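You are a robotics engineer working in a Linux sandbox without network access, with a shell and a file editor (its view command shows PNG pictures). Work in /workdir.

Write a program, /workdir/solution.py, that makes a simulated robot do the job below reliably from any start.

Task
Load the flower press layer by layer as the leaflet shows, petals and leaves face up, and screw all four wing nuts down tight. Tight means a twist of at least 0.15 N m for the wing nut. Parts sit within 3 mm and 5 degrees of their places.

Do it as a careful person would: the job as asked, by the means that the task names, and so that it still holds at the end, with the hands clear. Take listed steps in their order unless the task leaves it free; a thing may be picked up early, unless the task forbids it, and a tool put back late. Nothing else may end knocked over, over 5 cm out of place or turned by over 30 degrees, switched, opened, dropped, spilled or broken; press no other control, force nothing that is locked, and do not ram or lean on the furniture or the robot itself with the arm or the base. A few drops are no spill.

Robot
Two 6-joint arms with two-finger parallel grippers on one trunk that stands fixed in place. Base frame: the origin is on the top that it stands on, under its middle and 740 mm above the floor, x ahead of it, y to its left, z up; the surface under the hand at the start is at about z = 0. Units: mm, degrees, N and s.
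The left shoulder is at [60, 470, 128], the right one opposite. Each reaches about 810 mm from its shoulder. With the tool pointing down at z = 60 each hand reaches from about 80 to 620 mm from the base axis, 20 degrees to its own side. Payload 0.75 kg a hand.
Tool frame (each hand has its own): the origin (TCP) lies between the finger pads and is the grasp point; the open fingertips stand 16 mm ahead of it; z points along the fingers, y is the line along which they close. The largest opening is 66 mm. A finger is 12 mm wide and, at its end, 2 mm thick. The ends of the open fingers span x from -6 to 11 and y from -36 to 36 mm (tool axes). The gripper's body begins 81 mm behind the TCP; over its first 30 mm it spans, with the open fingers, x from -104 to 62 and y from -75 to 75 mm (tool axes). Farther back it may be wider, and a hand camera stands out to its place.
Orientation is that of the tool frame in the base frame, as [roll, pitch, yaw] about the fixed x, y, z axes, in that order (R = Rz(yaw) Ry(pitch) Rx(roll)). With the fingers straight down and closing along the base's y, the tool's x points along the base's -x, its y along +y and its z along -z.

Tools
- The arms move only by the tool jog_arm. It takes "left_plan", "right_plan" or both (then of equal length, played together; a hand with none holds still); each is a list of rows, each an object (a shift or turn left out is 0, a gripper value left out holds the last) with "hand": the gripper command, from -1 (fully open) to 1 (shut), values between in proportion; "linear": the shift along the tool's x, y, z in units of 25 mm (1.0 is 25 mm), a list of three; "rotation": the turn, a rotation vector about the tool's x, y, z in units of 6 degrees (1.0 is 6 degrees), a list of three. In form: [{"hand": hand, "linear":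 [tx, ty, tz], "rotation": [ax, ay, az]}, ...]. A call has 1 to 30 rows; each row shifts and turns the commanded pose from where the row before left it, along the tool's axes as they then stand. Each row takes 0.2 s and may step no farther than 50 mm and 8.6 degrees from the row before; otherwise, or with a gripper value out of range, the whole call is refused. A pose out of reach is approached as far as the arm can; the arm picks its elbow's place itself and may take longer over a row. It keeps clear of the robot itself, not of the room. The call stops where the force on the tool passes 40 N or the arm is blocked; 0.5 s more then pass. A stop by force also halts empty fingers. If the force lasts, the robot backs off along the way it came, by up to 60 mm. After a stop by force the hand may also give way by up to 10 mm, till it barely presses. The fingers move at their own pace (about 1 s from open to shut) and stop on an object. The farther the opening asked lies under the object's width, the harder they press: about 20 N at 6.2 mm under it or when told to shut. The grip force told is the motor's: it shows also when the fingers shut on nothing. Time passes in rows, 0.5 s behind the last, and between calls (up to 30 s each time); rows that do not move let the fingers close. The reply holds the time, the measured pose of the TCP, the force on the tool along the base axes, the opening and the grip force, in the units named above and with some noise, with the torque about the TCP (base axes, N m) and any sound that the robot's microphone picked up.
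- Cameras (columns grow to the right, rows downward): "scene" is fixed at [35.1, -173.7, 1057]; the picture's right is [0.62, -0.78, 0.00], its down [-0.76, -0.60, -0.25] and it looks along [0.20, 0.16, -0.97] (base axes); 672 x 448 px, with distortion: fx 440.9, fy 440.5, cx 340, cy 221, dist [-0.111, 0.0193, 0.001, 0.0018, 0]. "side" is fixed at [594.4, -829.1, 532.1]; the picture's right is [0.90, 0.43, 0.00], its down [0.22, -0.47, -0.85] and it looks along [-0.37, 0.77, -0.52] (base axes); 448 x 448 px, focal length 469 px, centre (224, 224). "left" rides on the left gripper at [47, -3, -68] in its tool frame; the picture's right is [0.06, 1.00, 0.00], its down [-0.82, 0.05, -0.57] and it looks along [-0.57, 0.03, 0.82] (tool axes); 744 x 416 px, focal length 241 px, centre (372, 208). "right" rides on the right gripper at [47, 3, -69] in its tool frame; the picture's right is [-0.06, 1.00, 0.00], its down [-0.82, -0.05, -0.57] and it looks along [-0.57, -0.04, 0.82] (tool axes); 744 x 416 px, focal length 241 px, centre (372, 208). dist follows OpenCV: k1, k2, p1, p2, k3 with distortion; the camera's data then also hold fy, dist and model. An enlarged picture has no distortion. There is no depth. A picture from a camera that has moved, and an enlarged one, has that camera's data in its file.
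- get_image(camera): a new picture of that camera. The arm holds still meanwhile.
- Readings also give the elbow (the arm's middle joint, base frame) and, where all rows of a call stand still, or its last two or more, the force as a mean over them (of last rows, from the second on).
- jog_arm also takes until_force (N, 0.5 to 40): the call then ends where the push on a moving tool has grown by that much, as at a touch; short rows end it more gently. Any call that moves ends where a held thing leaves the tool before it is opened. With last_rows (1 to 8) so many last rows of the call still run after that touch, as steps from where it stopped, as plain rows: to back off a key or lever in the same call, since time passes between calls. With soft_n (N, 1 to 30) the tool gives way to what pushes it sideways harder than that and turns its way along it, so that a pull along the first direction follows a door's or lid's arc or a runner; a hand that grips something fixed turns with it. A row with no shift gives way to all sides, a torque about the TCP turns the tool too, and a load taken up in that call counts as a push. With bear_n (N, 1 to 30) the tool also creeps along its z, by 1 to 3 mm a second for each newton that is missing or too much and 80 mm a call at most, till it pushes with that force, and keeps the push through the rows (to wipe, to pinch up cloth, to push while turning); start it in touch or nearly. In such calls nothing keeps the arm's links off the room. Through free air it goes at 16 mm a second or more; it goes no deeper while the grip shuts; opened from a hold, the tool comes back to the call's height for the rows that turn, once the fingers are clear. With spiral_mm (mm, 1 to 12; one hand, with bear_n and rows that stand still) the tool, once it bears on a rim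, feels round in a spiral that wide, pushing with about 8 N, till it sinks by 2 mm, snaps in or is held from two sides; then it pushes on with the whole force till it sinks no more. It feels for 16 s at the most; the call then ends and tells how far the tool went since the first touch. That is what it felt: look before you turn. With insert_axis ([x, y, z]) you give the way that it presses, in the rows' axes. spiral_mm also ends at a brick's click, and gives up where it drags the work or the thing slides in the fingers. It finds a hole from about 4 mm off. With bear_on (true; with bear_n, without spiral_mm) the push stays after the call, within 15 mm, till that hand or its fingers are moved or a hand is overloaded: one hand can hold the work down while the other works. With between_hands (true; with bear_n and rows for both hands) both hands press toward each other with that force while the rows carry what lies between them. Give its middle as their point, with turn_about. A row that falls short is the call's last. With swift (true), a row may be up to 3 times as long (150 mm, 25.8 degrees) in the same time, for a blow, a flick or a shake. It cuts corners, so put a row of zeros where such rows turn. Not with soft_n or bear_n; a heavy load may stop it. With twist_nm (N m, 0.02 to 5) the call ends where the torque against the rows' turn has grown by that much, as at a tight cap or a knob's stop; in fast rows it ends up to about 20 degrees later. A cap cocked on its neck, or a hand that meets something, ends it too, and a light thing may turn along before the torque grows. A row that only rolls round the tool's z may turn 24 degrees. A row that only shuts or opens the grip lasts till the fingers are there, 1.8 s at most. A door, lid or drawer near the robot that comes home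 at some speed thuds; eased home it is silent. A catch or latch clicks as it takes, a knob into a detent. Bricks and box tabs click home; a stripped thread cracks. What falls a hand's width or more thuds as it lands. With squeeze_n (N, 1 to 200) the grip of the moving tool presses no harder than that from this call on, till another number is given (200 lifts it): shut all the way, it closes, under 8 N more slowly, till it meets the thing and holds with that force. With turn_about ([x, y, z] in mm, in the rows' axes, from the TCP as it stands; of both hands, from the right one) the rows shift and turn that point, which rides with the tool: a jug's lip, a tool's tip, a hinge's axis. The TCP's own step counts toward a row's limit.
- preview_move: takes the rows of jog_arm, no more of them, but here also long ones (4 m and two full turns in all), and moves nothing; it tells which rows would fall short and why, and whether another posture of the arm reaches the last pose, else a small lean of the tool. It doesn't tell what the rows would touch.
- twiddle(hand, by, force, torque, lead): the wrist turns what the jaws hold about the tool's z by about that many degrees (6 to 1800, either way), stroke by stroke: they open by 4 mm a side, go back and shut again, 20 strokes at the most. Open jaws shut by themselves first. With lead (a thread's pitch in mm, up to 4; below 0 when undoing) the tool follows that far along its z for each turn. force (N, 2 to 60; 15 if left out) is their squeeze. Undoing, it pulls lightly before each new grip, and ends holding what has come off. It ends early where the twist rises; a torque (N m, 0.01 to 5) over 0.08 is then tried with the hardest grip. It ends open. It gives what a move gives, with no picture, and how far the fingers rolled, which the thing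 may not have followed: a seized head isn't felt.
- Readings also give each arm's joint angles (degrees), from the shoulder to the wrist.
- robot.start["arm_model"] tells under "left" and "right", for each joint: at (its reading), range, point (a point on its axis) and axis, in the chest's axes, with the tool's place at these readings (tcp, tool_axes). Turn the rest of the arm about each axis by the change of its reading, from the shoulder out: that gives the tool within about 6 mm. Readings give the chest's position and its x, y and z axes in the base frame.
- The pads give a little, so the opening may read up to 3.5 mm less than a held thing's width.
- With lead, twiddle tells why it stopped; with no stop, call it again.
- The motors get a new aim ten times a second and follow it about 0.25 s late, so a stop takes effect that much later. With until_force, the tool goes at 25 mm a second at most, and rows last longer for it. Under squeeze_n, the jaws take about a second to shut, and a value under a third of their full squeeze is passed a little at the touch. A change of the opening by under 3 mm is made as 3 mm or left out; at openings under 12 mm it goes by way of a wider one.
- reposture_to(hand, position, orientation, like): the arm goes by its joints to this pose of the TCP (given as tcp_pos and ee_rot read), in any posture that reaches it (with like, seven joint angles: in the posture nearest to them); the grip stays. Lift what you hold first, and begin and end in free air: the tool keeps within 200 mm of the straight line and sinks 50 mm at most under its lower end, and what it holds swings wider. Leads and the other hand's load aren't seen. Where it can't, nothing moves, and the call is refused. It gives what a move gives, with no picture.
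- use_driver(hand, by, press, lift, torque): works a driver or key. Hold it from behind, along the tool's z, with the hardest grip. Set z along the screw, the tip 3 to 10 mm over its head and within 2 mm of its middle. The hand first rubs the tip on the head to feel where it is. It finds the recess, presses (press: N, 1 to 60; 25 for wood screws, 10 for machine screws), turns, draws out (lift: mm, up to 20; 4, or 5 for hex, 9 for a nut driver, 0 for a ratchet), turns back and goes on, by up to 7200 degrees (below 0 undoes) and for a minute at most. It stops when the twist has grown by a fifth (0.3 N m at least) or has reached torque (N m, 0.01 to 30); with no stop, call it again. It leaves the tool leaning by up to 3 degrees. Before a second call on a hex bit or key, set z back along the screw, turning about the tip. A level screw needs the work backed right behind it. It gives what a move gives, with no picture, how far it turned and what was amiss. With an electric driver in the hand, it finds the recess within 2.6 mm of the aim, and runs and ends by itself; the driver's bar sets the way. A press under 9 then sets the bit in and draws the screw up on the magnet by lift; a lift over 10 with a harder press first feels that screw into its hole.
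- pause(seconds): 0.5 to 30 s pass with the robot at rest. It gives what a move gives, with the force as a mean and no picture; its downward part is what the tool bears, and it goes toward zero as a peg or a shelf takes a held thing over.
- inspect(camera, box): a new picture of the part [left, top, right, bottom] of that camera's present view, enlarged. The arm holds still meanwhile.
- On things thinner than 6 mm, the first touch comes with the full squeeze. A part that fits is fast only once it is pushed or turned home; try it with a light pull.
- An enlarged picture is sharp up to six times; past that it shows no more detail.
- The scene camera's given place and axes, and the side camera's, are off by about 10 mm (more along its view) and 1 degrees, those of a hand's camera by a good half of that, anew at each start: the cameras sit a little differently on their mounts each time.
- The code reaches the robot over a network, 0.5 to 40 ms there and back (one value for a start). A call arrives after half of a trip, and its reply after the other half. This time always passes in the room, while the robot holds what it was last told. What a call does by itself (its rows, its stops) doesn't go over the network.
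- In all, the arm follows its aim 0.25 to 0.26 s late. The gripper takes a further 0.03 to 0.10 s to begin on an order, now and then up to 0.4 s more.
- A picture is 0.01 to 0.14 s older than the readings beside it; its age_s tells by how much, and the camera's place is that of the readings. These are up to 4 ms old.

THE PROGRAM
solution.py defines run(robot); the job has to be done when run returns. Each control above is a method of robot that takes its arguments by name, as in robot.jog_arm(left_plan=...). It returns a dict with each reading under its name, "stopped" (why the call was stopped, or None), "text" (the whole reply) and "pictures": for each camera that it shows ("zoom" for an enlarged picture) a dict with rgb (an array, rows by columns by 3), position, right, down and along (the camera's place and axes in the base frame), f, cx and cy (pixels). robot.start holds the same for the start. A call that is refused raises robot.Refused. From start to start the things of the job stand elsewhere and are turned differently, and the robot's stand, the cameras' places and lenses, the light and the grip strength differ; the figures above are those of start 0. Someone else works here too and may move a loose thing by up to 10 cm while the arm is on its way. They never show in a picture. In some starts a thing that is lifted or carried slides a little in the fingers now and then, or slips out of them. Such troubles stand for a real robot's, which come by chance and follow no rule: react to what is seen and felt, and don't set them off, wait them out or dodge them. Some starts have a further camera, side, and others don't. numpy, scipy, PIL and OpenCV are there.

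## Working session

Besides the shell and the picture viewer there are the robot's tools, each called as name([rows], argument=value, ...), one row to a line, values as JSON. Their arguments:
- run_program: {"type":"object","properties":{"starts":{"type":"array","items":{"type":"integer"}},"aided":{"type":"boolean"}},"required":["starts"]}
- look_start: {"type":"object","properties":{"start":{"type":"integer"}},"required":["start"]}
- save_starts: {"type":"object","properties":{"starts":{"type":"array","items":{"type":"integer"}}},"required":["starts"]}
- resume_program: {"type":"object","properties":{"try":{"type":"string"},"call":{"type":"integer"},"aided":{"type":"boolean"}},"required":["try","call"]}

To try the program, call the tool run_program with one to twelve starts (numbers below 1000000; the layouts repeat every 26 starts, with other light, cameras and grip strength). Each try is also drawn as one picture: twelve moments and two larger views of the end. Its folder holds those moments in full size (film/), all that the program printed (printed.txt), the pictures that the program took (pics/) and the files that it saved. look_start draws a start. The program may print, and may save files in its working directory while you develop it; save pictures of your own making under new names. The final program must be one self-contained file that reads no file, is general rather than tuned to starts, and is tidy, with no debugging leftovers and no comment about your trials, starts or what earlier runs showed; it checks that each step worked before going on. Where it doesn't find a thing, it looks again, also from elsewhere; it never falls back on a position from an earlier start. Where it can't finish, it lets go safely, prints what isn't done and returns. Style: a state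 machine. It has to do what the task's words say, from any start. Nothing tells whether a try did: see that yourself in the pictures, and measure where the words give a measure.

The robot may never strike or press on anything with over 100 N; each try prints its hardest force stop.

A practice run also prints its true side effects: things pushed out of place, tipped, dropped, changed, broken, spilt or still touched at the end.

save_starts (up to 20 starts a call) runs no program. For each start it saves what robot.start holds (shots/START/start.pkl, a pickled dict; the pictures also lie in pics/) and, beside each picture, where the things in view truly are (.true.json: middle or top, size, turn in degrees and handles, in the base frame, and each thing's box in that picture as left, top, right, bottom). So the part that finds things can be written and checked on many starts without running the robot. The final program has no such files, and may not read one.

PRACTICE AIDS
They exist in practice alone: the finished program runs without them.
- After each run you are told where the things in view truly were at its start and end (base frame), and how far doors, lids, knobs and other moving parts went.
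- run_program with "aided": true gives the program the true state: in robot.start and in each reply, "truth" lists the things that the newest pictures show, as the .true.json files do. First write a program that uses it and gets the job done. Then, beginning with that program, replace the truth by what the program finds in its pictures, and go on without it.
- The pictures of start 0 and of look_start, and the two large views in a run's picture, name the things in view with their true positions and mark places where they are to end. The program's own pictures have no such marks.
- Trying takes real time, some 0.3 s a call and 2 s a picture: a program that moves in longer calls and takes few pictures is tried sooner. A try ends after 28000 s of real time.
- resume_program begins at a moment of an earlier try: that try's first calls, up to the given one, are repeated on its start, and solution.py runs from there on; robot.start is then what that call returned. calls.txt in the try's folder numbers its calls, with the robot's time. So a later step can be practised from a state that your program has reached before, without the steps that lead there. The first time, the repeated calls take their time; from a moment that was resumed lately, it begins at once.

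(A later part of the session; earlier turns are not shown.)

```bash
cd /workdir && sed -n 1,420p src/h_job.py
```

```text
# ---------------------------------------------------------------------------
# The job
# ---------------------------------------------------------------------------
SURE = 0.6
PARKING = {"left": shift(335, 470, 260) @ pointing_down(0), "right": shift(290, -520, 260) @ pointing_down(0)}
LOOKOUTS = {"left": [(160, 120), (290, 120), (420, 120), (420, 340), (480, 470), (290, 370), (190, 320)],
            "right": [(280, -170), (250, 50), (440, 20), (450, -170), (450, -400), (280, -400), (110, -330), (110, -130)]}
FREE_FIELD = (186, 0, 558, 208)
WRIST_ROLL = np.array([0, 0, 0, 0, 0, 1.0])
TIGHT = 0.35  # N m; well over what is asked, since the reading includes the wrist's friction
SLIP = 40  # degrees that the fingers slip on a tight nut before they meet its wings


class State(enum.Enum):
    PREPARE = enum.auto()
    CHOOSE = enum.auto()
    FIND_PRESS = enum.auto()
    CALIBRATE = enum.auto()
    SURVEY = enum.auto()
    MOVE_PRESS = enum.auto()
    MAKE_ROOM = enum.auto()
    TURN_OVER = enum.auto()
    SIGHT_PRESS = enum.auto()
    LAY_LAYER = enum.auto()
    FETCH_PART = enum.auto()
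    CHECK_STUD = enum.auto()
    SET_COLLAR = enum.auto()
    START_NUT = enum.auto()
    RUN_DOWN = enum.auto()
    TIGHTEN = enum.auto()
    RECOVER = enum.auto()
    FINISH = enum.auto()
    DONE = enum.auto()


class Job:
    """A state machine. Each state is the method of its name and returns the next
    state; a step that does not work raises Trouble, which leads to RECOVER."""

    def __init__(self, robot):
        self.robot, self.room, self.press, self.parts = robot, Room(), Press(), []
        self.left, self.right = Arm(robot, "left", self.room), Arm(robot, "right", self.room)
        self.arm = self.right
        self.calibration = Calibration([self.left.body, self.right.body])
        self.calibrated, self.surveyed, self.mat = set(), set(), {}
        self.press_found, self.sighted_by, self.stud_checked = False, None, True
        self.drags_left, self.choices, self.troubles = 10, Counter(), Counter()
        self.tight = set()
        self.attempts, self.lost_at = [], None
        self.state = State.PREPARE

    def run(self):
        while self.state is not State.DONE:
            try:
                self.state = getattr(self, self.state.name.lower())()
            except (Trouble, self.robot.Refused) as trouble:
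                print(f"{self.state.name}: {trouble}")
                self.troubles[self.press.progress] += 1
                self.state = State.DONE if self.state is State.FINISH else State.RECOVER

    @property
    def setbacks(self):
        """How many troubles there have been with the present step."""
        return self.troubles[self.press.progress]

    @property
    def sure(self):
        """The score from which a loose part counts as seen. A shiny one may mirror the mat and never fit well."""
        return SURE - 0.05 * min(self.setbacks, 3)

    # -- The states ---------------------------------------------------------

    def prepare(self):
        """Parks the arms, and finds from the fingers how each camera sits."""
        for arm in (self.right, self.left):
            arm.opening = 40
            arm.travel(PARKING[arm.side])
            shot = arm.shoot(box=(272, 104, 472, 216))
            shot.clear[3:-3, 3:-3] = 1
            shape, doubt = fingers(arm.gap), (8, 8, 0.6, 0.6)
            rough = (Fit(shot, shape, arm.tool @ shift(z=z), 10, 0, doubt) for z in (0, -8, 8))
            fit = best_fit(Fit(shot, shape, fit.pose, 2, 0, doubt) for fit in rough)
            if fit.score > 0.7:
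                self.calibration.add(arm.body, fit, False)
            arm.grip(OPEN)
        return State.CHOOSE

    def choose(self):
        """Takes the first thing that is still to be done."""
        press = self.press
        self.mind()
        self.choices[press.progress] += 1
        if self.choices[press.progress] > 70:
            return State.FINISH
        if not self.press_found:
            return State.FIND_PRESS
        sheets_left = press.wanted in SHEETS
        misplaced = self.drags_left and not press.collars and awkwardness(press.pose, sheets_left) > (
            25 if press.layers else 8)
        with_left = sheets_left and (press.pose[1, 3] > 0 or not misplaced)
        for arm in [self.right] + [self.left] * bool(with_left):
            if arm not in self.surveyed:
                self.use(arm)
                return State.SURVEY if arm in self.calibrated else State.CALIBRATE
        hemmed_in = [] if misplaced or press.collars else self.hemmed_in()
        if any(self.can_grip(part) for part in hemmed_in):
            return State.MAKE_ROOM
        if misplaced or (hemmed_in and self.drags_left):
            return State.MOVE_PRESS
        self.use(self.left if sheets_left else self.right)
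        if press.wanted in LEAFLET:
            kinds = [part.kind for part in self.parts]
            if press.wanted in (PINK, GREEN, WHITE) and press.wanted not in kinds and UPTURNED in kinds:
                return State.TURN_OVER
            return State.LAY_LAYER if self.sighted_by is self.arm else State.SIGHT_PRESS
        if press.loose:
            return State.RUN_DOWN
        if press.wanted:
            if not self.stud_checked:
                return State.CHECK_STUD
            part = self.next_part()
            grip = self.choose_grip(part)
            if part.lies or part.turns_in(grip) or tilt_of(grip) < 179:
                return State.FETCH_PART
            return State.SET_COLLAR if part.kind is COLLAR else State.START_NUT
        return State.TIGHTEN if len(self.tight) < 4 else State.FINISH

    def find_press(self):
        """Looks for the press where it was last, and then all over the table."""
        press = self.press
        places = [] if press.pose is None else [(self.arm, press.pose[:2, 3])]
        for arm, place in places + [(self.right, place) for place in self.lookouts("right")]:
            self.use(arm)
            rough = arm not in self.calibrated
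            for guess in self.hunt_press(self.overlook(place)):
                shot = arm.shoot_at(press.shape, guess, 30)
                fit = fit_wood(shot, press.shape, guess, [0, 1] if press.collars else range(2, 6), rough)
                if press.wanted is BOARD:
                    closed = fit_wood(shot, Press(LEAFLET).shape, guess, [6, 7], rough)
                    if closed.score > max(0.72, fit.score):
                        fit = closed
                        press.layers.append(BOARD)
                if fit.score > 0.72 and (press.layers or fit.score > fit_wood(shot, BOARD.shape, guess, [1], rough).score):
                    press.pose = level(*fit.pose[:2, 3], 0, yaw_of(fit.pose))
                    if not press.layers:
                        self.calibration.new_place(press.pose)
                        self.calibration.add(arm.body, fit, True)
                        press.pose = self.calibration.places[-1]
                    self.press_found, self.sighted_by = True, None
                    return State.CHOOSE
        raise Trouble("the press is not to be seen")

    def calibrate(self):
        """Looks at the bare base from the postures that tell most about the arm's errors.
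        That also corrects the other arm, so what it has surveyed is out of date."""
        arm, calibration = self.arm, self.calibration
        views = []
        for yaw, lean, distance in itertools.product(range(-180, 180, 30), (-10, 5, 20, 35), (230, 320, 420)):
            tool = arm.viewpoint(carry(self.press.pose, [0, 0, 30]), yaw, lean, distance)
            if tool[2, 3] > 130 and arm.effort(tool) < 22 and not self.room.intrusion(carry(tool, HAND_POINTS), 30):
                views.append((tool, distance))
        misses = 0
        while calibration.count(arm.body) < 8:
            views = [view for view in views if arm.solve(view[0]) is not None]
            if misses > 4 or not views:
                raise Trouble("the views of the base do not agree")
            count, base = calibration.count(arm.body), calibration.places[-1]
            gains = [calibration.gain(arm.body, arm.body.joints(tool), distance) if count > 1
                     else -abs(distance - 320) - abs(arm.body.joints(tool)[[3, 5]]).sum() for tool, distance in views]
            arm.travel(views.pop(np.argmax(gains))[0])
            if not count:
                base = min(self.hunt_press(arm.shoot(box=FREE_FIELD)), key=lambda guess: apart(guess, base), default=base)
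            shot = arm.shoot_at(BASE, base, 12 if count > 2 else 40)
            if count > 2:
                fit = Fit(shot, BASE, base, 6, 2, (6, 4, 1.5, 2))
            else:
                fit = fit_wood(shot, BASE, Fit(shot, BASE, base, 30, 8, (20, 10, 4, 8), warm=True).pose, range(2, 6), True)
            if fit.score > 0.72:
                calibration.add(arm.body, fit, True)
            misses += calibration.count(arm.body) <= count
        self.press.pose = calibration.places[-1]
        self.calibrated.add(arm)
        self.surveyed.clear()
        self.room.forget()
        return State.CHOOSE

    def survey(self):
        """Finds the parts on this arm's side, and where the table is free."""
        arm = self.arm
        others = [part for part in self.parts if (part.kind in SHEETS) == (arm is self.right)]
        shots, found = [], []
        for place in self.lookouts(arm.side):
            shots.append(self.overlook(place))
            if arm is self.left:
                self.find_sheets(shots[-1], found)
            else:
                self.find_board(shots[-1], found)
                self.find_small_parts(shots[-1], found)
        self.parts = others + found
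        for shot in shots:
            self.room.carve(shot, [self.press] + [part for part in self.parts if part.on_table])
        self.room.build()
        self.surveyed.add(arm)
        return State.CHOOSE

    def move_press(self):
        """Pulls the press by a stud toward where the arms work well, after clearing its way."""
        press = self.press
        arms = [arm for arm in (self.right, self.left) if arm in self.calibrated]
        parts = [part for part in self.parts if part.on_table]
        stuck = [part for part in parts if part.kind in SHEETS or not self.can_grip(part)]
        self.mind()
        try:
            pulls, blocking = plan_drag(press, arms, parts, stuck, press.wanted in SHEETS)
        except Trouble:
            self.drags_left = 0
            return State.CHOOSE
        if blocking:
            self.use(self.right)
            self.set_aside(blocking[0], [pose for pull in pulls for pose in pull.path])
            return State.CHOOSE
        pull, arm = pulls[0], pulls[0].arm
        self.use(arm)
        self.drags_left -= 1

        def on_stud(height):
            return shift(*press.stud(pull.number)[:2, 3], height) @ pull.grip

        arm.opening = 26
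        arm.travel(on_stud(STUD_TOP - press.top + 20))
        for slack in (8, 2, 2):
            self.sight(slack)
            if slack > 2 or apart(arm.tool, on_stud(0)) > 1.2:
                arm.settle(on_stud(STUD_TOP - press.top), 0.8)
        self.go_down(on_stud(0))
        arm.grip(0, squeeze_n=200)
        if arm.gap < 3:
            raise Trouble("the fingers missed the stud")
        self.press_found, held = False, arm.tool
        way = pull.end - pull.start
        for share in np.r_[np.linspace(0, 1, 2 + int(pull.length / 25))[1:], 1, 1]:
            trailing = arm.goal[:3, 3] - arm.tool[:3, 3]
            if np.linalg.norm(trailing) > 35 or arm.send(arm.line(shift(*(way * share + 0.8 * trailing)) @ held, 12)):
                break
        press.pose = Pull(press.pose, pull.number, shift(*(arm.tool - held)[:2, 3]) @ press.pose).path[-1]
        arm.play([arm.joints - arm.lag] * 2)
        arm.grip(26)
        arm.rise(130)
        return State.CHOOSE

    def make_room(self):
        """Takes a part away from beside the press while the hand still gets at it."""
        self.use(self.right)
        self.set_aside(next(part for part in self.hemmed_in() if self.can_grip(part)), [self.press.pose])
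        return State.CHOOSE

    def turn_over(self):
        """Stands a blotter that fell face down on its end, past upright, so that it sinks onto its back."""
        arm = self.arm
        part = next(part for part in self.parts if part.kind is UPTURNED)
        grip = self.choose_grip(part)
        put = shift(50) @ pinch(62, 0, 78, 3.5)
        others = [other.pose for other in self.parts + [self.press] if other is not part]

        def lack_of_room(place):
            spine = carry(place, at_height([(x, 0) for x in range(-75, 76, 30)], 0))
            return (max(0, 55 - self.room.at(self.room.space, spine).min())
                    + max(0, 150 - min(apart(point, pose) for point in spine for pose in others)) / 2)

        def effort(place):
            again = min(arm.effort(place @ turn(2, flip) @ layer_grip(UPTURNED)) for flip in (0, 180))
            return again + sum(arm.effort(place @ put @ shift(z=z)) for z in (0, -90)) / 2

        places = [level(*(shift(*SHOULDERS["left"]) @ turn(2, heading) @ shift(reach))[:2, 3], 0, yaw)
                  for reach in range(240, 481, 30) for heading in range(-96, 1, 6) for yaw in range(0, 360, 20)]
        place = easiest([(3 * lack_of_room(place), place) for place in places], effort, 300)
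        self.pick(part, grip)
        arm.travel(shift(z=45) @ place @ put)
        self.go_down(place @ put, 6)
        self.let_go(place)
        arm.play(arm.line(arm.goal @ shift(z=-90), 12))
        arm.rise(150)
        self.lost_at = place[:2, 3]
        self.surveyed.discard(arm)
        return State.CHOOSE

    def sight_press(self):
        """Measures the press from the posture in which the next layer will be laid,
        and counts that layer if it is there already."""
        arm, press, kind = self.arm, self.press, self.press.wanted
        arm.opening = kind.opening
        arm.travel(self.seat(layer_grip(kind)) @ shift(z=STUD_TOP + 28) @ layer_grip(kind))
        bottom = press.top
        fit = self.spot(kind.shape, press.pose @ shift(z=bottom), 5, (2, 1.5, 1, 2), 2)
        if fit.score > SURE and (fit.share([1]) > 0.4 if kind is BOARD else kind_of_sheet(fit, self.mat[arm]) is kind):
            press.layers.append(kind)
        self.sight(5)
        place = press.pose @ shift(z=bottom)
        if press.top > bottom and np.linalg.norm(to_twist(inverse(place) @ fit.pose)[:3]) > 3.5:
            press.layers.pop()
        if press.top > bottom:
            self.parts = [part for part in self.parts if apart(part.pose, place) > 20]
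        elif any(apart(part.pose, place) < 5 for part in self.parts):
            raise Trouble(f"the {kind.name} does not lie in its place")
        self.sighted_by = arm if (press.wanted in SHEETS) == (kind in SHEETS) else None
        return State.CHOOSE

    def lay_layer(self):
        """Takes the next sheet or the board, and lets it down between or over the studs."""
        arm, press, kind = self.arm, self.press, self.press.wanted
        part = self.next_part()
        grip = self.choose_grip(part)
        seat, self.sighted_by = self.seat(grip), None
        self.pick(part, grip)
        over = seat @ shift(z=STUD_TOP + 30)
        if kind is not BOARD:
            arm.travel(easiest([(0, over @ shift(y=side) @ grip) for side in (-100, 100)],
                               lambda tool: arm.effort(tool) + apart(tool, arm.tool) / 50))
            self.check_load()
            fit = self.spot(press.shape, press.pose, 5, (3, 2, 0.7, 2), 2)
            if fit.score < 0.45 or apart(fit.pose, press.pose) > 3.5:
                raise Trouble("the press is not where it was")
        arm.travel(over @ grip)
        for _ in range(3):
            self.line_up(seat @ shift(z=STUD_TOP + 8), grip)
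            if self.thread(seat @ shift(z=STUD_TOP - 10)):
                break
            arm.rise(arm.tool[2, 3] + 25, 8)
        else:
            raise Trouble(f"the {kind.name} catches on the studs")
        jut = -carry(inverse(arm.hold), finger_points(arm.gap))[:, 2].min()
        self.go_down(seat @ shift(z=press.top + (-2 if kind is BOARD else 1.5 + max(0, jut))) @ inverse(arm.hold), 6)
        if kind is BOARD:
            tips = Shape([stud(place, press.top + BOARD.height) for place in STUDS], [], board_solids(press.top))
            shot = arm.shoot_at(tips, seat, 10)
            if best_fit(Fit(shot, tips, seat, slack, 0, (2, 2, 1, 1)) for slack in (0, 3)).score < 0.45:
                raise Trouble("the studs do not show through the board")
        self.let_go(seat @ shift(z=press.top))
        arm.lift_off()
        return State.SIGHT_PRESS

    def fetch_part(self):
        """Brings the next collar or nut to where, and as, it can be taken from straight above."""
        self.set_aside(self.next_part(), [self.press.pose])
        return State.CHOOSE

    def check_stud(self):
        """Looks whether the collar or nut that was last in the hand is on its stud after all."""
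        arm, foot = self.arm, self.press.stud(self.press.free_stud)
        arm.opening = OPEN
        tools = [(abs(wrap(yaw - 50 * self.setbacks)) / 10, shift(*foot[:2, 3]) @ pinch(STUD_TOP + 30, yaw, 0, 0))
                 for yaw in range(0, 360, 15)]
        arm.travel(easiest(tools, arm.effort))
        self.sight(10)
        self.count_part()
        self.stud_checked = True
        return State.CHOOSE

    def set_collar(self):
        """Lets a collar down over a stud."""
        arm, press = self.arm, self.press
        part, number = self.next_part(), press.free_stud
        self.pick(part, self.choose_grip(part))
        for _ in range(3):
            foot, tool = self.hold_over(number, 0)
            arm.lower(shift(z=press.top + 4 - STUD_TOP - 6) @ tool, 4)
            self.check_load()
            middle = carry(inverse(foot) @ arm.carried, UP * 4.5)
            if apart(middle, UP) < 3 and middle[2] < STUD_TOP - 1:
                break
            arm.rise(arm.tool[2, 3] + 25, 8)
        else:
            raise Trouble("the collar catches on the stud")
        self.let_go(foot @ shift(z=press.top))
        self.parts.remove(part)
        arm.rise(110)
        if not self.count_part():
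            raise Trouble("the collar is not on its stud")
        return State.CHOOSE

    def start_nut(self):
        """Sets an upright nut on a stud and turns it till the thread has taken it."""
        arm, press = self.arm, self.press
        part, number = self.next_part(), press.free_stud
        self.pick(part, self.choose_grip(part))
        for _ in range(3):
            foot, tool = self.hold_over(number, -130)
            self.go_down(shift(z=-10) @ tool, 3)
            self.roll(160, 12)
            place = foot @ shift(z=STUD_TOP - 2)
            fit = self.spot_nut(number)
            if fit.score > SURE and apart(fit.pose, place) < 2.5 and fit.pose[2, 3] < place[2, 3] + 2:
                break
            stopped = arm.send(arm.line(shift(z=30) @ arm.goal, 6))
            if stopped or not arm.holds:
                break
        else:
            raise Trouble("the nut does not take the thread")
        press.add(number, place)
        self.parts.remove(part)
        self.let_go(place)
        return State.RUN_DOWN

    def run_down(self):
        """Spins a nut down, in half turns, till it is close over its collar."""
        arm = self.arm
        self.reach_nut(self.press.loose[0], 8)
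        for stroke in range(9):
            if stroke:
                self.roll(-20, 22)
            arm.grip(0, squeeze_n=200)
            stopped = arm.gap > 15.5 or self.roll(160, 18 if stroke < 6 else 9, twist_nm=0.1)
            arm.grip(NUT.opening)
            if stopped:
                break
        self.press.loose.pop(0)
        arm.rise(125)
        return State.CHOOSE
```

```bash
cd /workdir && sed -n 420,830p src/h_job.py
```

```text
        return State.CHOOSE

    def tighten(self):
        """Gives a nut one slow stroke. The nuts take turns, crosswise, till none gives any more."""
        arm, press = self.arm, self.press
        number = next(iter(press.nuts))
        self.reach_nut(number, 4.5)
        arm.grip(0, squeeze_n=200)
        if not 9 < arm.gap < 15.5:
            raise Trouble("the fingers are not on the nut")
        first = arm.joints[5]
        while arm.aim[5] < 160 and arm.torque[2] < TIGHT:
            self.roll(arm.aim[5] + (2 if arm.torque[2] > 0.2 else 5), 5)
        tight = arm.torque[2] >= TIGHT
        self.tight = self.tight | {number} if tight and arm.joints[5] - first < SLIP + 20 else set()
        if tight:
            press.nuts[number] = press.nuts.pop(number)
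        self.roll(arm.joints[5] - 2, 5)
        arm.grip(NUT.opening)
        arm.rise(125)
        return State.CHOOSE

    def recover(self):
        """Puts back what the hand holds, and has everything looked for anew."""
        if self.setbacks > 8:
            return State.FINISH
        if self.arm.load and not self.arm.holds:
            self.lost_at = self.arm.carried[:2, 3]
        self.press_found, self.stud_checked = False, self.press.wanted in LEAFLET
        self.surveyed.discard(self.arm)
        self.empty_hand()
        return State.CHOOSE

    def finish(self):
        press = self.press
        missing = [f"the {kind.name} is not laid" for kind in LEAFLET[len(press.layers):]]
        missing += [f"{4 - len(done)} {what}" for done, what in (
            (press.collars, "collars are not on"), (self.tight, "wing nuts are not tight")) if len(done) < 4]
        print("Not done: " + "; ".join(missing) if missing else "The press is loaded and screwed down.")
        self.empty_hand()
        self.mind()
        self.arm.travel(PARKING[self.arm.side])
        return State.DONE

    # -- Looking ------------------------------------------------------------

    def use(self, arm):
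        """Only one arm is over the work at a time."""
        if arm is not self.arm:
            self.arm.travel(PARKING[self.arm.side])
            self.arm = arm

    def mind(self, but=None, press=None):
        """Has the hand keep clear of the press and of all parts but one."""
        things = self.parts + [press or self.press] * (self.press.pose is not None)
        self.room.furnish([thing for thing in things if thing is not but])

    def lookouts(self, side):
        """The places to look at, first where a part was lost; they shift after each trouble."""
        places = [self.lost_at] * (self.lost_at is not None and side == self.arm.side) + LOOKOUTS[side]
        return places + carry(turn(2, 137 * self.setbacks), [50 * (self.setbacks > 1), 0, 0])[:2]

    def overlook(self, place):
        """A picture of the table around a place."""
        arm = self.arm
        arm.opening = OPEN
        options = [(abs(lean - 4) + abs(yaw) / 4 + (400 - distance) / 5, (yaw, lean, distance))
                   for yaw in range(-90, 91, 15) for lean in range(-20, 41, 6) for distance in (400, 350)]

        def effort(view):
            tool = arm.viewpoint(np.r_[place, 0], *view)
            return 2 * arm.effort(tool) + self.room.intrusion(carry(tool, HAND_POINTS), 30)

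        arm.travel(arm.viewpoint(np.r_[place, 0], *easiest(options, effort, 300)))
        return arm.shoot(box=FREE_FIELD)

    def hunt_press(self, shot):
        """The likeliest poses of the press in a picture, with its ends the way round that they were."""
        before = 0 if self.press.pose is None else yaw_of(self.press.pose)
        return [guess @ turn(2, 180 * (abs(wrap(yaw_of(guess) - before)) > 90))
                for guess in hunt(shot, PLANK, self.press.top - 7, 7, True, 3)]

    def find_sheets(self, shot, found):
        self.mat[self.arm] = colour_of_mat(shot)
        rests = [(RACK_TOP, 2, 0.7)] + [(0, 2, 0.7), (RACK_TOP / 2, 8, 10)] * (self.setbacks > 0)
        for z, play, tilt in rests:
            for guess in hunt(shot, SHEET, z + 3, 2.5, False, 12):
                if all(apart(guess, thing.pose) > 25 for thing in found + [self.press]):
                    fit = Fit(shot, CARD.shape, guess @ shift(z=z), 4, 4, (4, play, tilt, 4))
                    kind = fit.score > 0.75 and kind_of_sheet(fit, self.mat[self.arm])
                    if kind and shot.shows(carry(fit.view, kind.shape.corners)).mean() > 0.7:
                        found.append(Part(kind, fit.pose))

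    def find_board(self, shot, found):
        if BOARD not in self.press.layers + [part.kind for part in found]:
            for guess in hunt(shot, PLANK, 8, 5, True, 3):
                if apart(guess, self.press.pose) > 60:
                    fit = fit_wood(shot, BOARD.shape, guess, [1], False)
                    if fit.score > 0.72:
                        found.append(Part(BOARD, levelled(fit.pose)))
                        return

    def find_small_parts(self, shot, found):
        for kind, point in specks(shot, [self.press] + [part for part in found if part.kind is BOARD]):
            if all(apart(point, part.pose) > 20 for part in found):
                fit = fit_small_part(self.arm.shoot_at(NUT.shape, shift(*point), 15), kind, point)
                if fit.score > min(0.5, self.sure):
                    found.append(Part(kind, fit.pose))

    def spot(self, shape, pose, slack, doubt, slack_yaw, rolls=(0,)):
        """Fits a thing near where it should be, in an enlarged picture."""
        arm = self.arm
        shot = arm.shoot_at(shape, pose, 8 + slack)
        if arm.load:
            shot.cover(arm.load.shape, arm.carried, 2)
        return best_fit((Fit(shot, shape, pose @ turn(2, roll), slack * share, slack_yaw * share, doubt)
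                         for roll in rolls for share in (1, 0.4, 0)), 0.85 if len(rolls) > 1 else 0.8)

    def sight(self, slack):
        """Measures anew where the press stands."""
        fit = self.spot(self.press.shape, self.press.pose, slack, (3, 2, 0.7, 3), slack / 2)
        if fit.score < 0.5:
            raise Trouble("the press is not where it was")
        self.press.pose = levelled(fit.pose, STUD_TOP)

    def spot_stud(self, number):
        """The pose of a stud's foot, from its tip near the place that the whole press has given."""
        press, foot = self.press, self.press.stud(number)
        floor = press.top + COLLAR.height * (number in press.collars)
        tip = Shape([stud((0, 0), floor - 3)], [(circle(2.05, 16), STUD_TOP)], [prism(circle(20), 0, floor)])
        fit = self.spot(tip, foot, 2, (1.5, 0.1, 0.1, 0.1), 0)
        return levelled(fit.pose, STUD_TOP) if fit.score > 0.5 and apart(fit.pose, foot) < 1.5 else foot

    def spot_nut(self, number):
        """Fits the nut on a stud, however it is turned. Till it is run down, it may sit aslant."""
        press, foot = self.press, self.press.stud(number)
        down = number in press.nuts and number not in press.loose
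        heights = np.linspace(press.top + COLLAR.height + 0.5, STUD_TOP - 2, 3)[::1 if down else -1]
        shot = self.arm.shoot_at(NUT.shape, foot @ shift(z=heights[1]), 10)
        return best_fit((Fit(shot, NUT.shape, foot @ level(0, 0, z, yaw), 3, 10, (2, 1, 0.5 if down else 5, 10))
                         for z in heights for yaw in range(0, 180, 20)), 0.85)

    def count_part(self):
        """Counts the collar or nut that goes on next if it is seen on its stud, and tells whether it is."""
        press, number = self.press, self.press.free_stud
        if press.wanted is COLLAR:
            place = press.stud(number) @ shift(z=press.top)
            fit, enough = self.spot(COLLAR.shape, place, 3, (2, 2, 0.5, 0.1), 0), SURE
        else:
            place = press.stud(number) @ shift(z=STUD_TOP - 2)
            fit, enough = self.spot_nut(number), 0.73
        if fit.score < enough or apart(fit.pose, place) > 3 or abs(fit.pose[2, 3] - place[2, 3]) > 4:
            return False
        press.add(number, levelled(fit.pose))
        return True

    def check_load(self):
        """Measures how the load sits in the fingers; returns how far it has shifted there."""
        arm, shape = self.arm, self.arm.load.shape
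        shot = arm.shoot_at(shape, arm.carried, 14)
        pivot = arm.tool @ shift(4, 0, FINGERTIP - 4)
        round_one = arm.load.kind is COLLAR
        fits = (Fit(shot, shape, pivot @ shift(x=slide) @ turn(1, pitch) @ inverse(pivot) @ arm.carried,
                    3, 0 if round_one else 3, (2, 2, 3, 0.1 if round_one else 3))
                for slide in (0, -6, 6) for pitch in (0, -8, 8, -16, 16, -26, 26))
        fit = next(fits)
        if fit.score < 0.8:
            fit = max(fit, best_fit(fits), key=lambda other: other.score + 0.15 * (other is fit))
        if fit.score < 0.5 or not arm.holds:
            raise Trouble(f"the {arm.load.kind.name} is not in the fingers as it should be")
        shifted = np.linalg.norm(carry(fit.pose, shape.corners) - carry(arm.carried, shape.corners), axis=1).max()
        arm.hold = inverse(arm.tool) @ fit.pose
        return shifted

    # -- Handling -----------------------------------------------------------

    def next_part(self):
        """The part to take next: one that was lost, else an upright one, and the nearest to the press."""
        parts = [part for part in self.parts if part.kind is self.press.wanted]
        if not parts:
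            raise Trouble(f"no {self.press.wanted.name} is to be seen")
        if self.lost_at is not None:
            return min(parts, key=lambda part: apart(part.pose, self.lost_at))
        return min(parts, key=lambda part: (sum(apart(tool, part.pose) < 30 for tool in self.attempts),
                                            part.lies, apart(part.pose, self.press.pose)))

    def seat(self, grip):
        """The press's pose, turned end for end if the arm lays a layer in this grip better so."""
        return easiest([(0, self.press.pose @ turn(2, flip)) for flip in (0, 180)], lambda seat: max(
            self.arm.effort(seat @ shift(z=z) @ grip, floor=STUD_TOP + 20)
            for z in (self.press.top + 2, STUD_TOP + 8)), 150)

    def choose_grip(self, part, press=None, limit=None):
        """The best grip on a part: the left hand's on a sheet, the right hand's on the rest."""
        arm = self.left if part.kind in SHEETS else self.right
        self.mind(part, press)
        floor = 0 if part.on_table else Room.CLUTTER

        def effort(grip):
            tool = part.frame @ grip
            failed = sum(apart(tool, other) < 20 and abs(tool - other)[:3, :3].max() < 0.15 for other in self.attempts)
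            return arm.effort(tool, part.opening, floor) + 30 * failed

        return easiest(part.grips, effort, limit or 80 + 30 * self.setbacks, lambda grip: arm.permits(part.frame @ grip))

    def can_grip(self, part, press=None):
        try:
            return self.choose_grip(part, press, 55) is not None
        except Trouble:
            return False

    def hemmed_in(self):
        """The parts from which the loaded press would keep the hand."""
        loaded = Press(LEAFLET, self.press.pose)
        return [part for part in self.parts if part.on_table and distance(part, [loaded.pose]) < 60
                and not self.can_grip(part, self.press if part.kind in SHEETS else loaded)]

    def go_down(self, tool, pace=9, exact=False):
        stopped = (self.arm.creep if exact else self.arm.lower)(tool, pace)
        if stopped:
            raise Trouble(stopped)

    def pick(self, part, grip):
        """Homes in on a part by sight, grips it and lifts it a little. The tool's pose
        is kept among the attempts till the part has been delivered."""
        arm, kind = self.arm, part.kind
        self.attempts.append(part.frame @ grip)
        hover = np.ptp(carry(part.pose, part.shape.corners)[:, 2]) - carry(grip, [4, 0, FINGERTIP])[2] + 11
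        tilt, yaw = (4 if tilt_of(part.pose) > 2 else 1), (0 if kind is COLLAR and not part.lies else 1)
        arm.opening = part.opening
        arm.travel(arm.over(shift(z=hover) @ part.frame @ grip, 42))
        for attempt in range(5):
            slack = 3 if attempt else 10
            doubt = (slack / 2.5 + 1, 2, tilt, 0.1 + 4 * yaw)
            fit = self.spot(part.shape, part.pose, slack, doubt, 0.7 * slack * yaw, ROLLS[:1 + 2 * part.lies])
            if fit.score < self.sure:
                raise Trouble(f"the {kind.name} is not where it was")
            part.pose = fit.pose
            miss = carry(inverse(arm.tool), (shift(z=hover) @ part.frame @ grip)[:3, 3])
            if attempt and abs(miss[1]) < 1.2 and np.linalg.norm(miss) < 3:
                break
            arm.settle(shift(z=hover) @ part.frame @ grip, 0.8)
        self.attempts[-1] = part.frame @ grip
        self.go_down(self.attempts[-1], 7, exact=True)
        arm.ease()
        arm.grip(0, squeeze_n=6 if part.lies else kind.squeeze)
        arm.load, arm.hold, arm.width = part, inverse(arm.tool) @ part.pose, arm.gap
        if not arm.holds:
            raise Trouble(f"the fingers missed the {kind.name}")
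        arm.rise(arm.tool[2, 3] + 14, 8)
        if kind in SHEETS:
            arm.stand_off(130)
        if not part.turns_in(grip):
            self.check_load()
        self.lost_at = None

    def let_go(self, pose):
        """Opens the fingers on a part that should come to rest in a pose."""
        arm, part = self.arm, self.arm.load
        arm.grip(min(part.opening, arm.gap + 14))
        part.pose, arm.load = pose, None
        self.attempts.pop()

    def set_aside(self, part, path):
        """Takes a part to a roomy spot off the press's path. A lying one is stood up there
        if the grip allows it; if not, it is laid so that the next grip will."""
        arm, kind = self.arm, part.kind
        grip = self.choose_grip(part)
        swing, then = 0, grip if kind is BOARD else upright_grip(kind, 0, 0)
        if part.lies and not part.droop and np.allclose(grip, tipping_grip(kind)):
            swing = 70
        elif part.lies:
            swing, then = 0 if part.turns_in(grip) else part.droop, tipping_grip(kind)
        load = np.vstack([carry(inverse(part.frame @ grip) @ part.pose, part.shape.corners), finger_points(0)])
        put = grounded(turn(1, -swing) @ grip, load)
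        frame = easiest(self.free_spots(part, path),
                        lambda frame: sum(arm.effort(frame @ way, part.opening) for way in (put, then)))
        self.pick(part, grip)
        arm.travel(shift(z=30) @ frame @ put)
        if not part.turns_in(grip):
            self.check_load()
        tool = grounded(frame @ put, np.vstack([carry(arm.hold, part.shape.corners), finger_points(arm.gap)]))
        arm.settle(shift(z=15) @ tool, 2)
        self.go_down(tool, 6, exact=True)
        self.let_go(arm.carried)
        arm.play(arm.line(arm.goal @ shift(z=-25), 15))
        arm.opening = OPEN
        arm.play(arm.line(arm.goal @ shift(z=-35), 15))
        if kind is not BOARD:
            point = carry(part.pose, part.shape.corners).mean(0)
            shot = arm.shoot_at(NUT.shape, shift(*point), 35)
            near = [speck for seen, speck in specks(shot, []) if seen is kind and apart(speck, point) < 35]
            fit = best_fit((fit_small_part(shot, kind, place) for place in [point] + near), 0.75)
            if fit.score < self.sure:
                raise Trouble(f"the {kind.name} has not stayed where it was put")
            part.pose = fit.pose

    def free_spots(self, part, path):
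        """Places on the table for a part, each with a bias against the far ones."""
        room = 115 if part.kind is BOARD else 50
        others = [other for other in self.parts if other is not part]
        for reach, heading in itertools.product(range(260, 441, 30), range(-30, 80, 6)):
            spot = (shift(*SHOULDERS["right"][:2]) @ turn(2, heading) @ shift(reach))[:3, 3]
            if (self.room.at(self.room.space, spot) > room and all(apart(spot, pose) > room + 100 for pose in path)
                    and all(apart(spot, other.pose) > room + (85 if other.kind is BOARD else 10) for other in others)):
                yield from ((apart(spot, part.pose) / 40, shift(*spot) @ turn(2, yaw)) for yaw in range(0, 360, 20))

    def hold_over(self, number, wrist):
        """Brings the collar or nut in the hand just over a stud's tip, by sight, with the wrist
        near an angle. Returns the poses of the stud's foot and of the tool."""
        arm, press = self.arm, self.press

        def over(foot, yaw, height):
            if tilt_of(pointing_down(0) @ arm.hold) > 12:
                raise Trouble(f"the {arm.load.kind.name} hangs aslant in the fingers")
            return foot @ level(0, 0, STUD_TOP + height, yaw) @ inverse(arm.hold)

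        def effort(yaw):
            low = over(press.stud(number), yaw, -10)
            cost = arm.effort(low, arm.load.opening, STUD_TOP + 1)
            return cost if np.isinf(cost) else cost + abs(arm.need(low)[5] - wrist) / 8

        yaw = easiest([(0, yaw) for yaw in range(0, 360, 10)], effort)
        arm.travel(over(press.stud(number), yaw, 50))
        self.check_load()
        self.sight(10)
        arm.settle(over(press.stud(number), yaw, 32), 1)
        self.sight(2)
        foot = self.spot_stud(number)
        self.check_load()
        arm.settle(over(foot, yaw, 6), 0.45)
        return foot, over(foot, yaw, 6)

    def empty_hand(self):
        """Puts a load back where it was taken, opens the fingers and rises."""
        arm = self.arm
        if arm.holds:
            origin = self.attempts[-1]
            arm.travel(shift(z=25) @ origin)
            arm.settle(shift(z=15) @ origin, 2)
            arm.lower(shift(z=1) @ origin, 5)
        arm.grip(arm.load.opening if arm.load else max(arm.opening, NUT.opening))
        arm.load = None
        arm.rise(140)

    def line_up(self, goal, grip):
        """Brings the layer in the hand to a pose, by sight."""
        arm = self.arm
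        for attempt in range(5):
            self.check_load()
            if tilt_of(grip @ arm.hold) > 9:
                raise Trouble(f"the {arm.load.kind.name} hangs aslant in the fingers")
            corners = carry(inverse(goal) @ arm.carried, at_height(STUDS, 0))
            if attempt and np.linalg.norm(corners[:, :2] - STUDS, axis=1).max() < 0.9:
                return
            arm.settle(goal @ inverse(arm.hold), 0.5)

    def thread(self, goal):
        """Lowers the load past the studs' tips; tells whether it went freely."""
        arm = self.arm
        stopped = arm.lower(goal @ inverse(arm.hold), 4)
        return self.check_load() < 3.5 and not stopped and arm.carried[2, 3] < goal[2, 3] + 4

    # -- Screwing -----------------------------------------------------------

    def reach_nut(self, number, height):
        """Brings the open fingers round a nut on its stud, their tips at a height over its collar."""
        arm, press = self.arm, self.press

        def around(above):
            nut = press.pose @ press.nuts[number]
            nut[2, 3] = press.pose[2, 3] + press.top + COLLAR.height
            return min((nut @ body_grip(flip, height + above) for flip in (0, 180)),
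                       key=lambda tool: abs(70 + arm.body.joints(tool)[5]))

        arm.opening = NUT.opening
        arm.travel(around(50))
        self.sight(10)
        for attempt in range(4):
            fit = self.spot_nut(number)
            if fit.score < SURE or apart(fit.pose, press.stud(number)) > 4:
                if number in press.loose:
                    press.remove(number)
                raise Trouble("the nut is not to be seen on its stud")
            press.nuts[number] = inverse(press.pose) @ levelled(fit.pose)
            if attempt and apart(arm.tool, around(0)) < 1:
                break
            if abs(arm.joints[5] - arm.need(around(25))[5]) > 15:
                self.roll(arm.need(around(25))[5], 22)
            arm.settle(around(25), 0.6)
        self.go_down(around(0), 6, exact=True)

    def roll(self, angle, step, **options):
        """Turns the wrist alone to an angle, by so many degrees a row. Returns why it stopped short, or None."""
        arm = self.arm
        way = angle - arm.aim[5]
        return arm.send(arm.aim + np.outer(np.linspace(0, way, 2 + int(abs(way) / step))[1:], WRIST_ROLL), **options)


def run(robot):
    Job(robot).run()
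```

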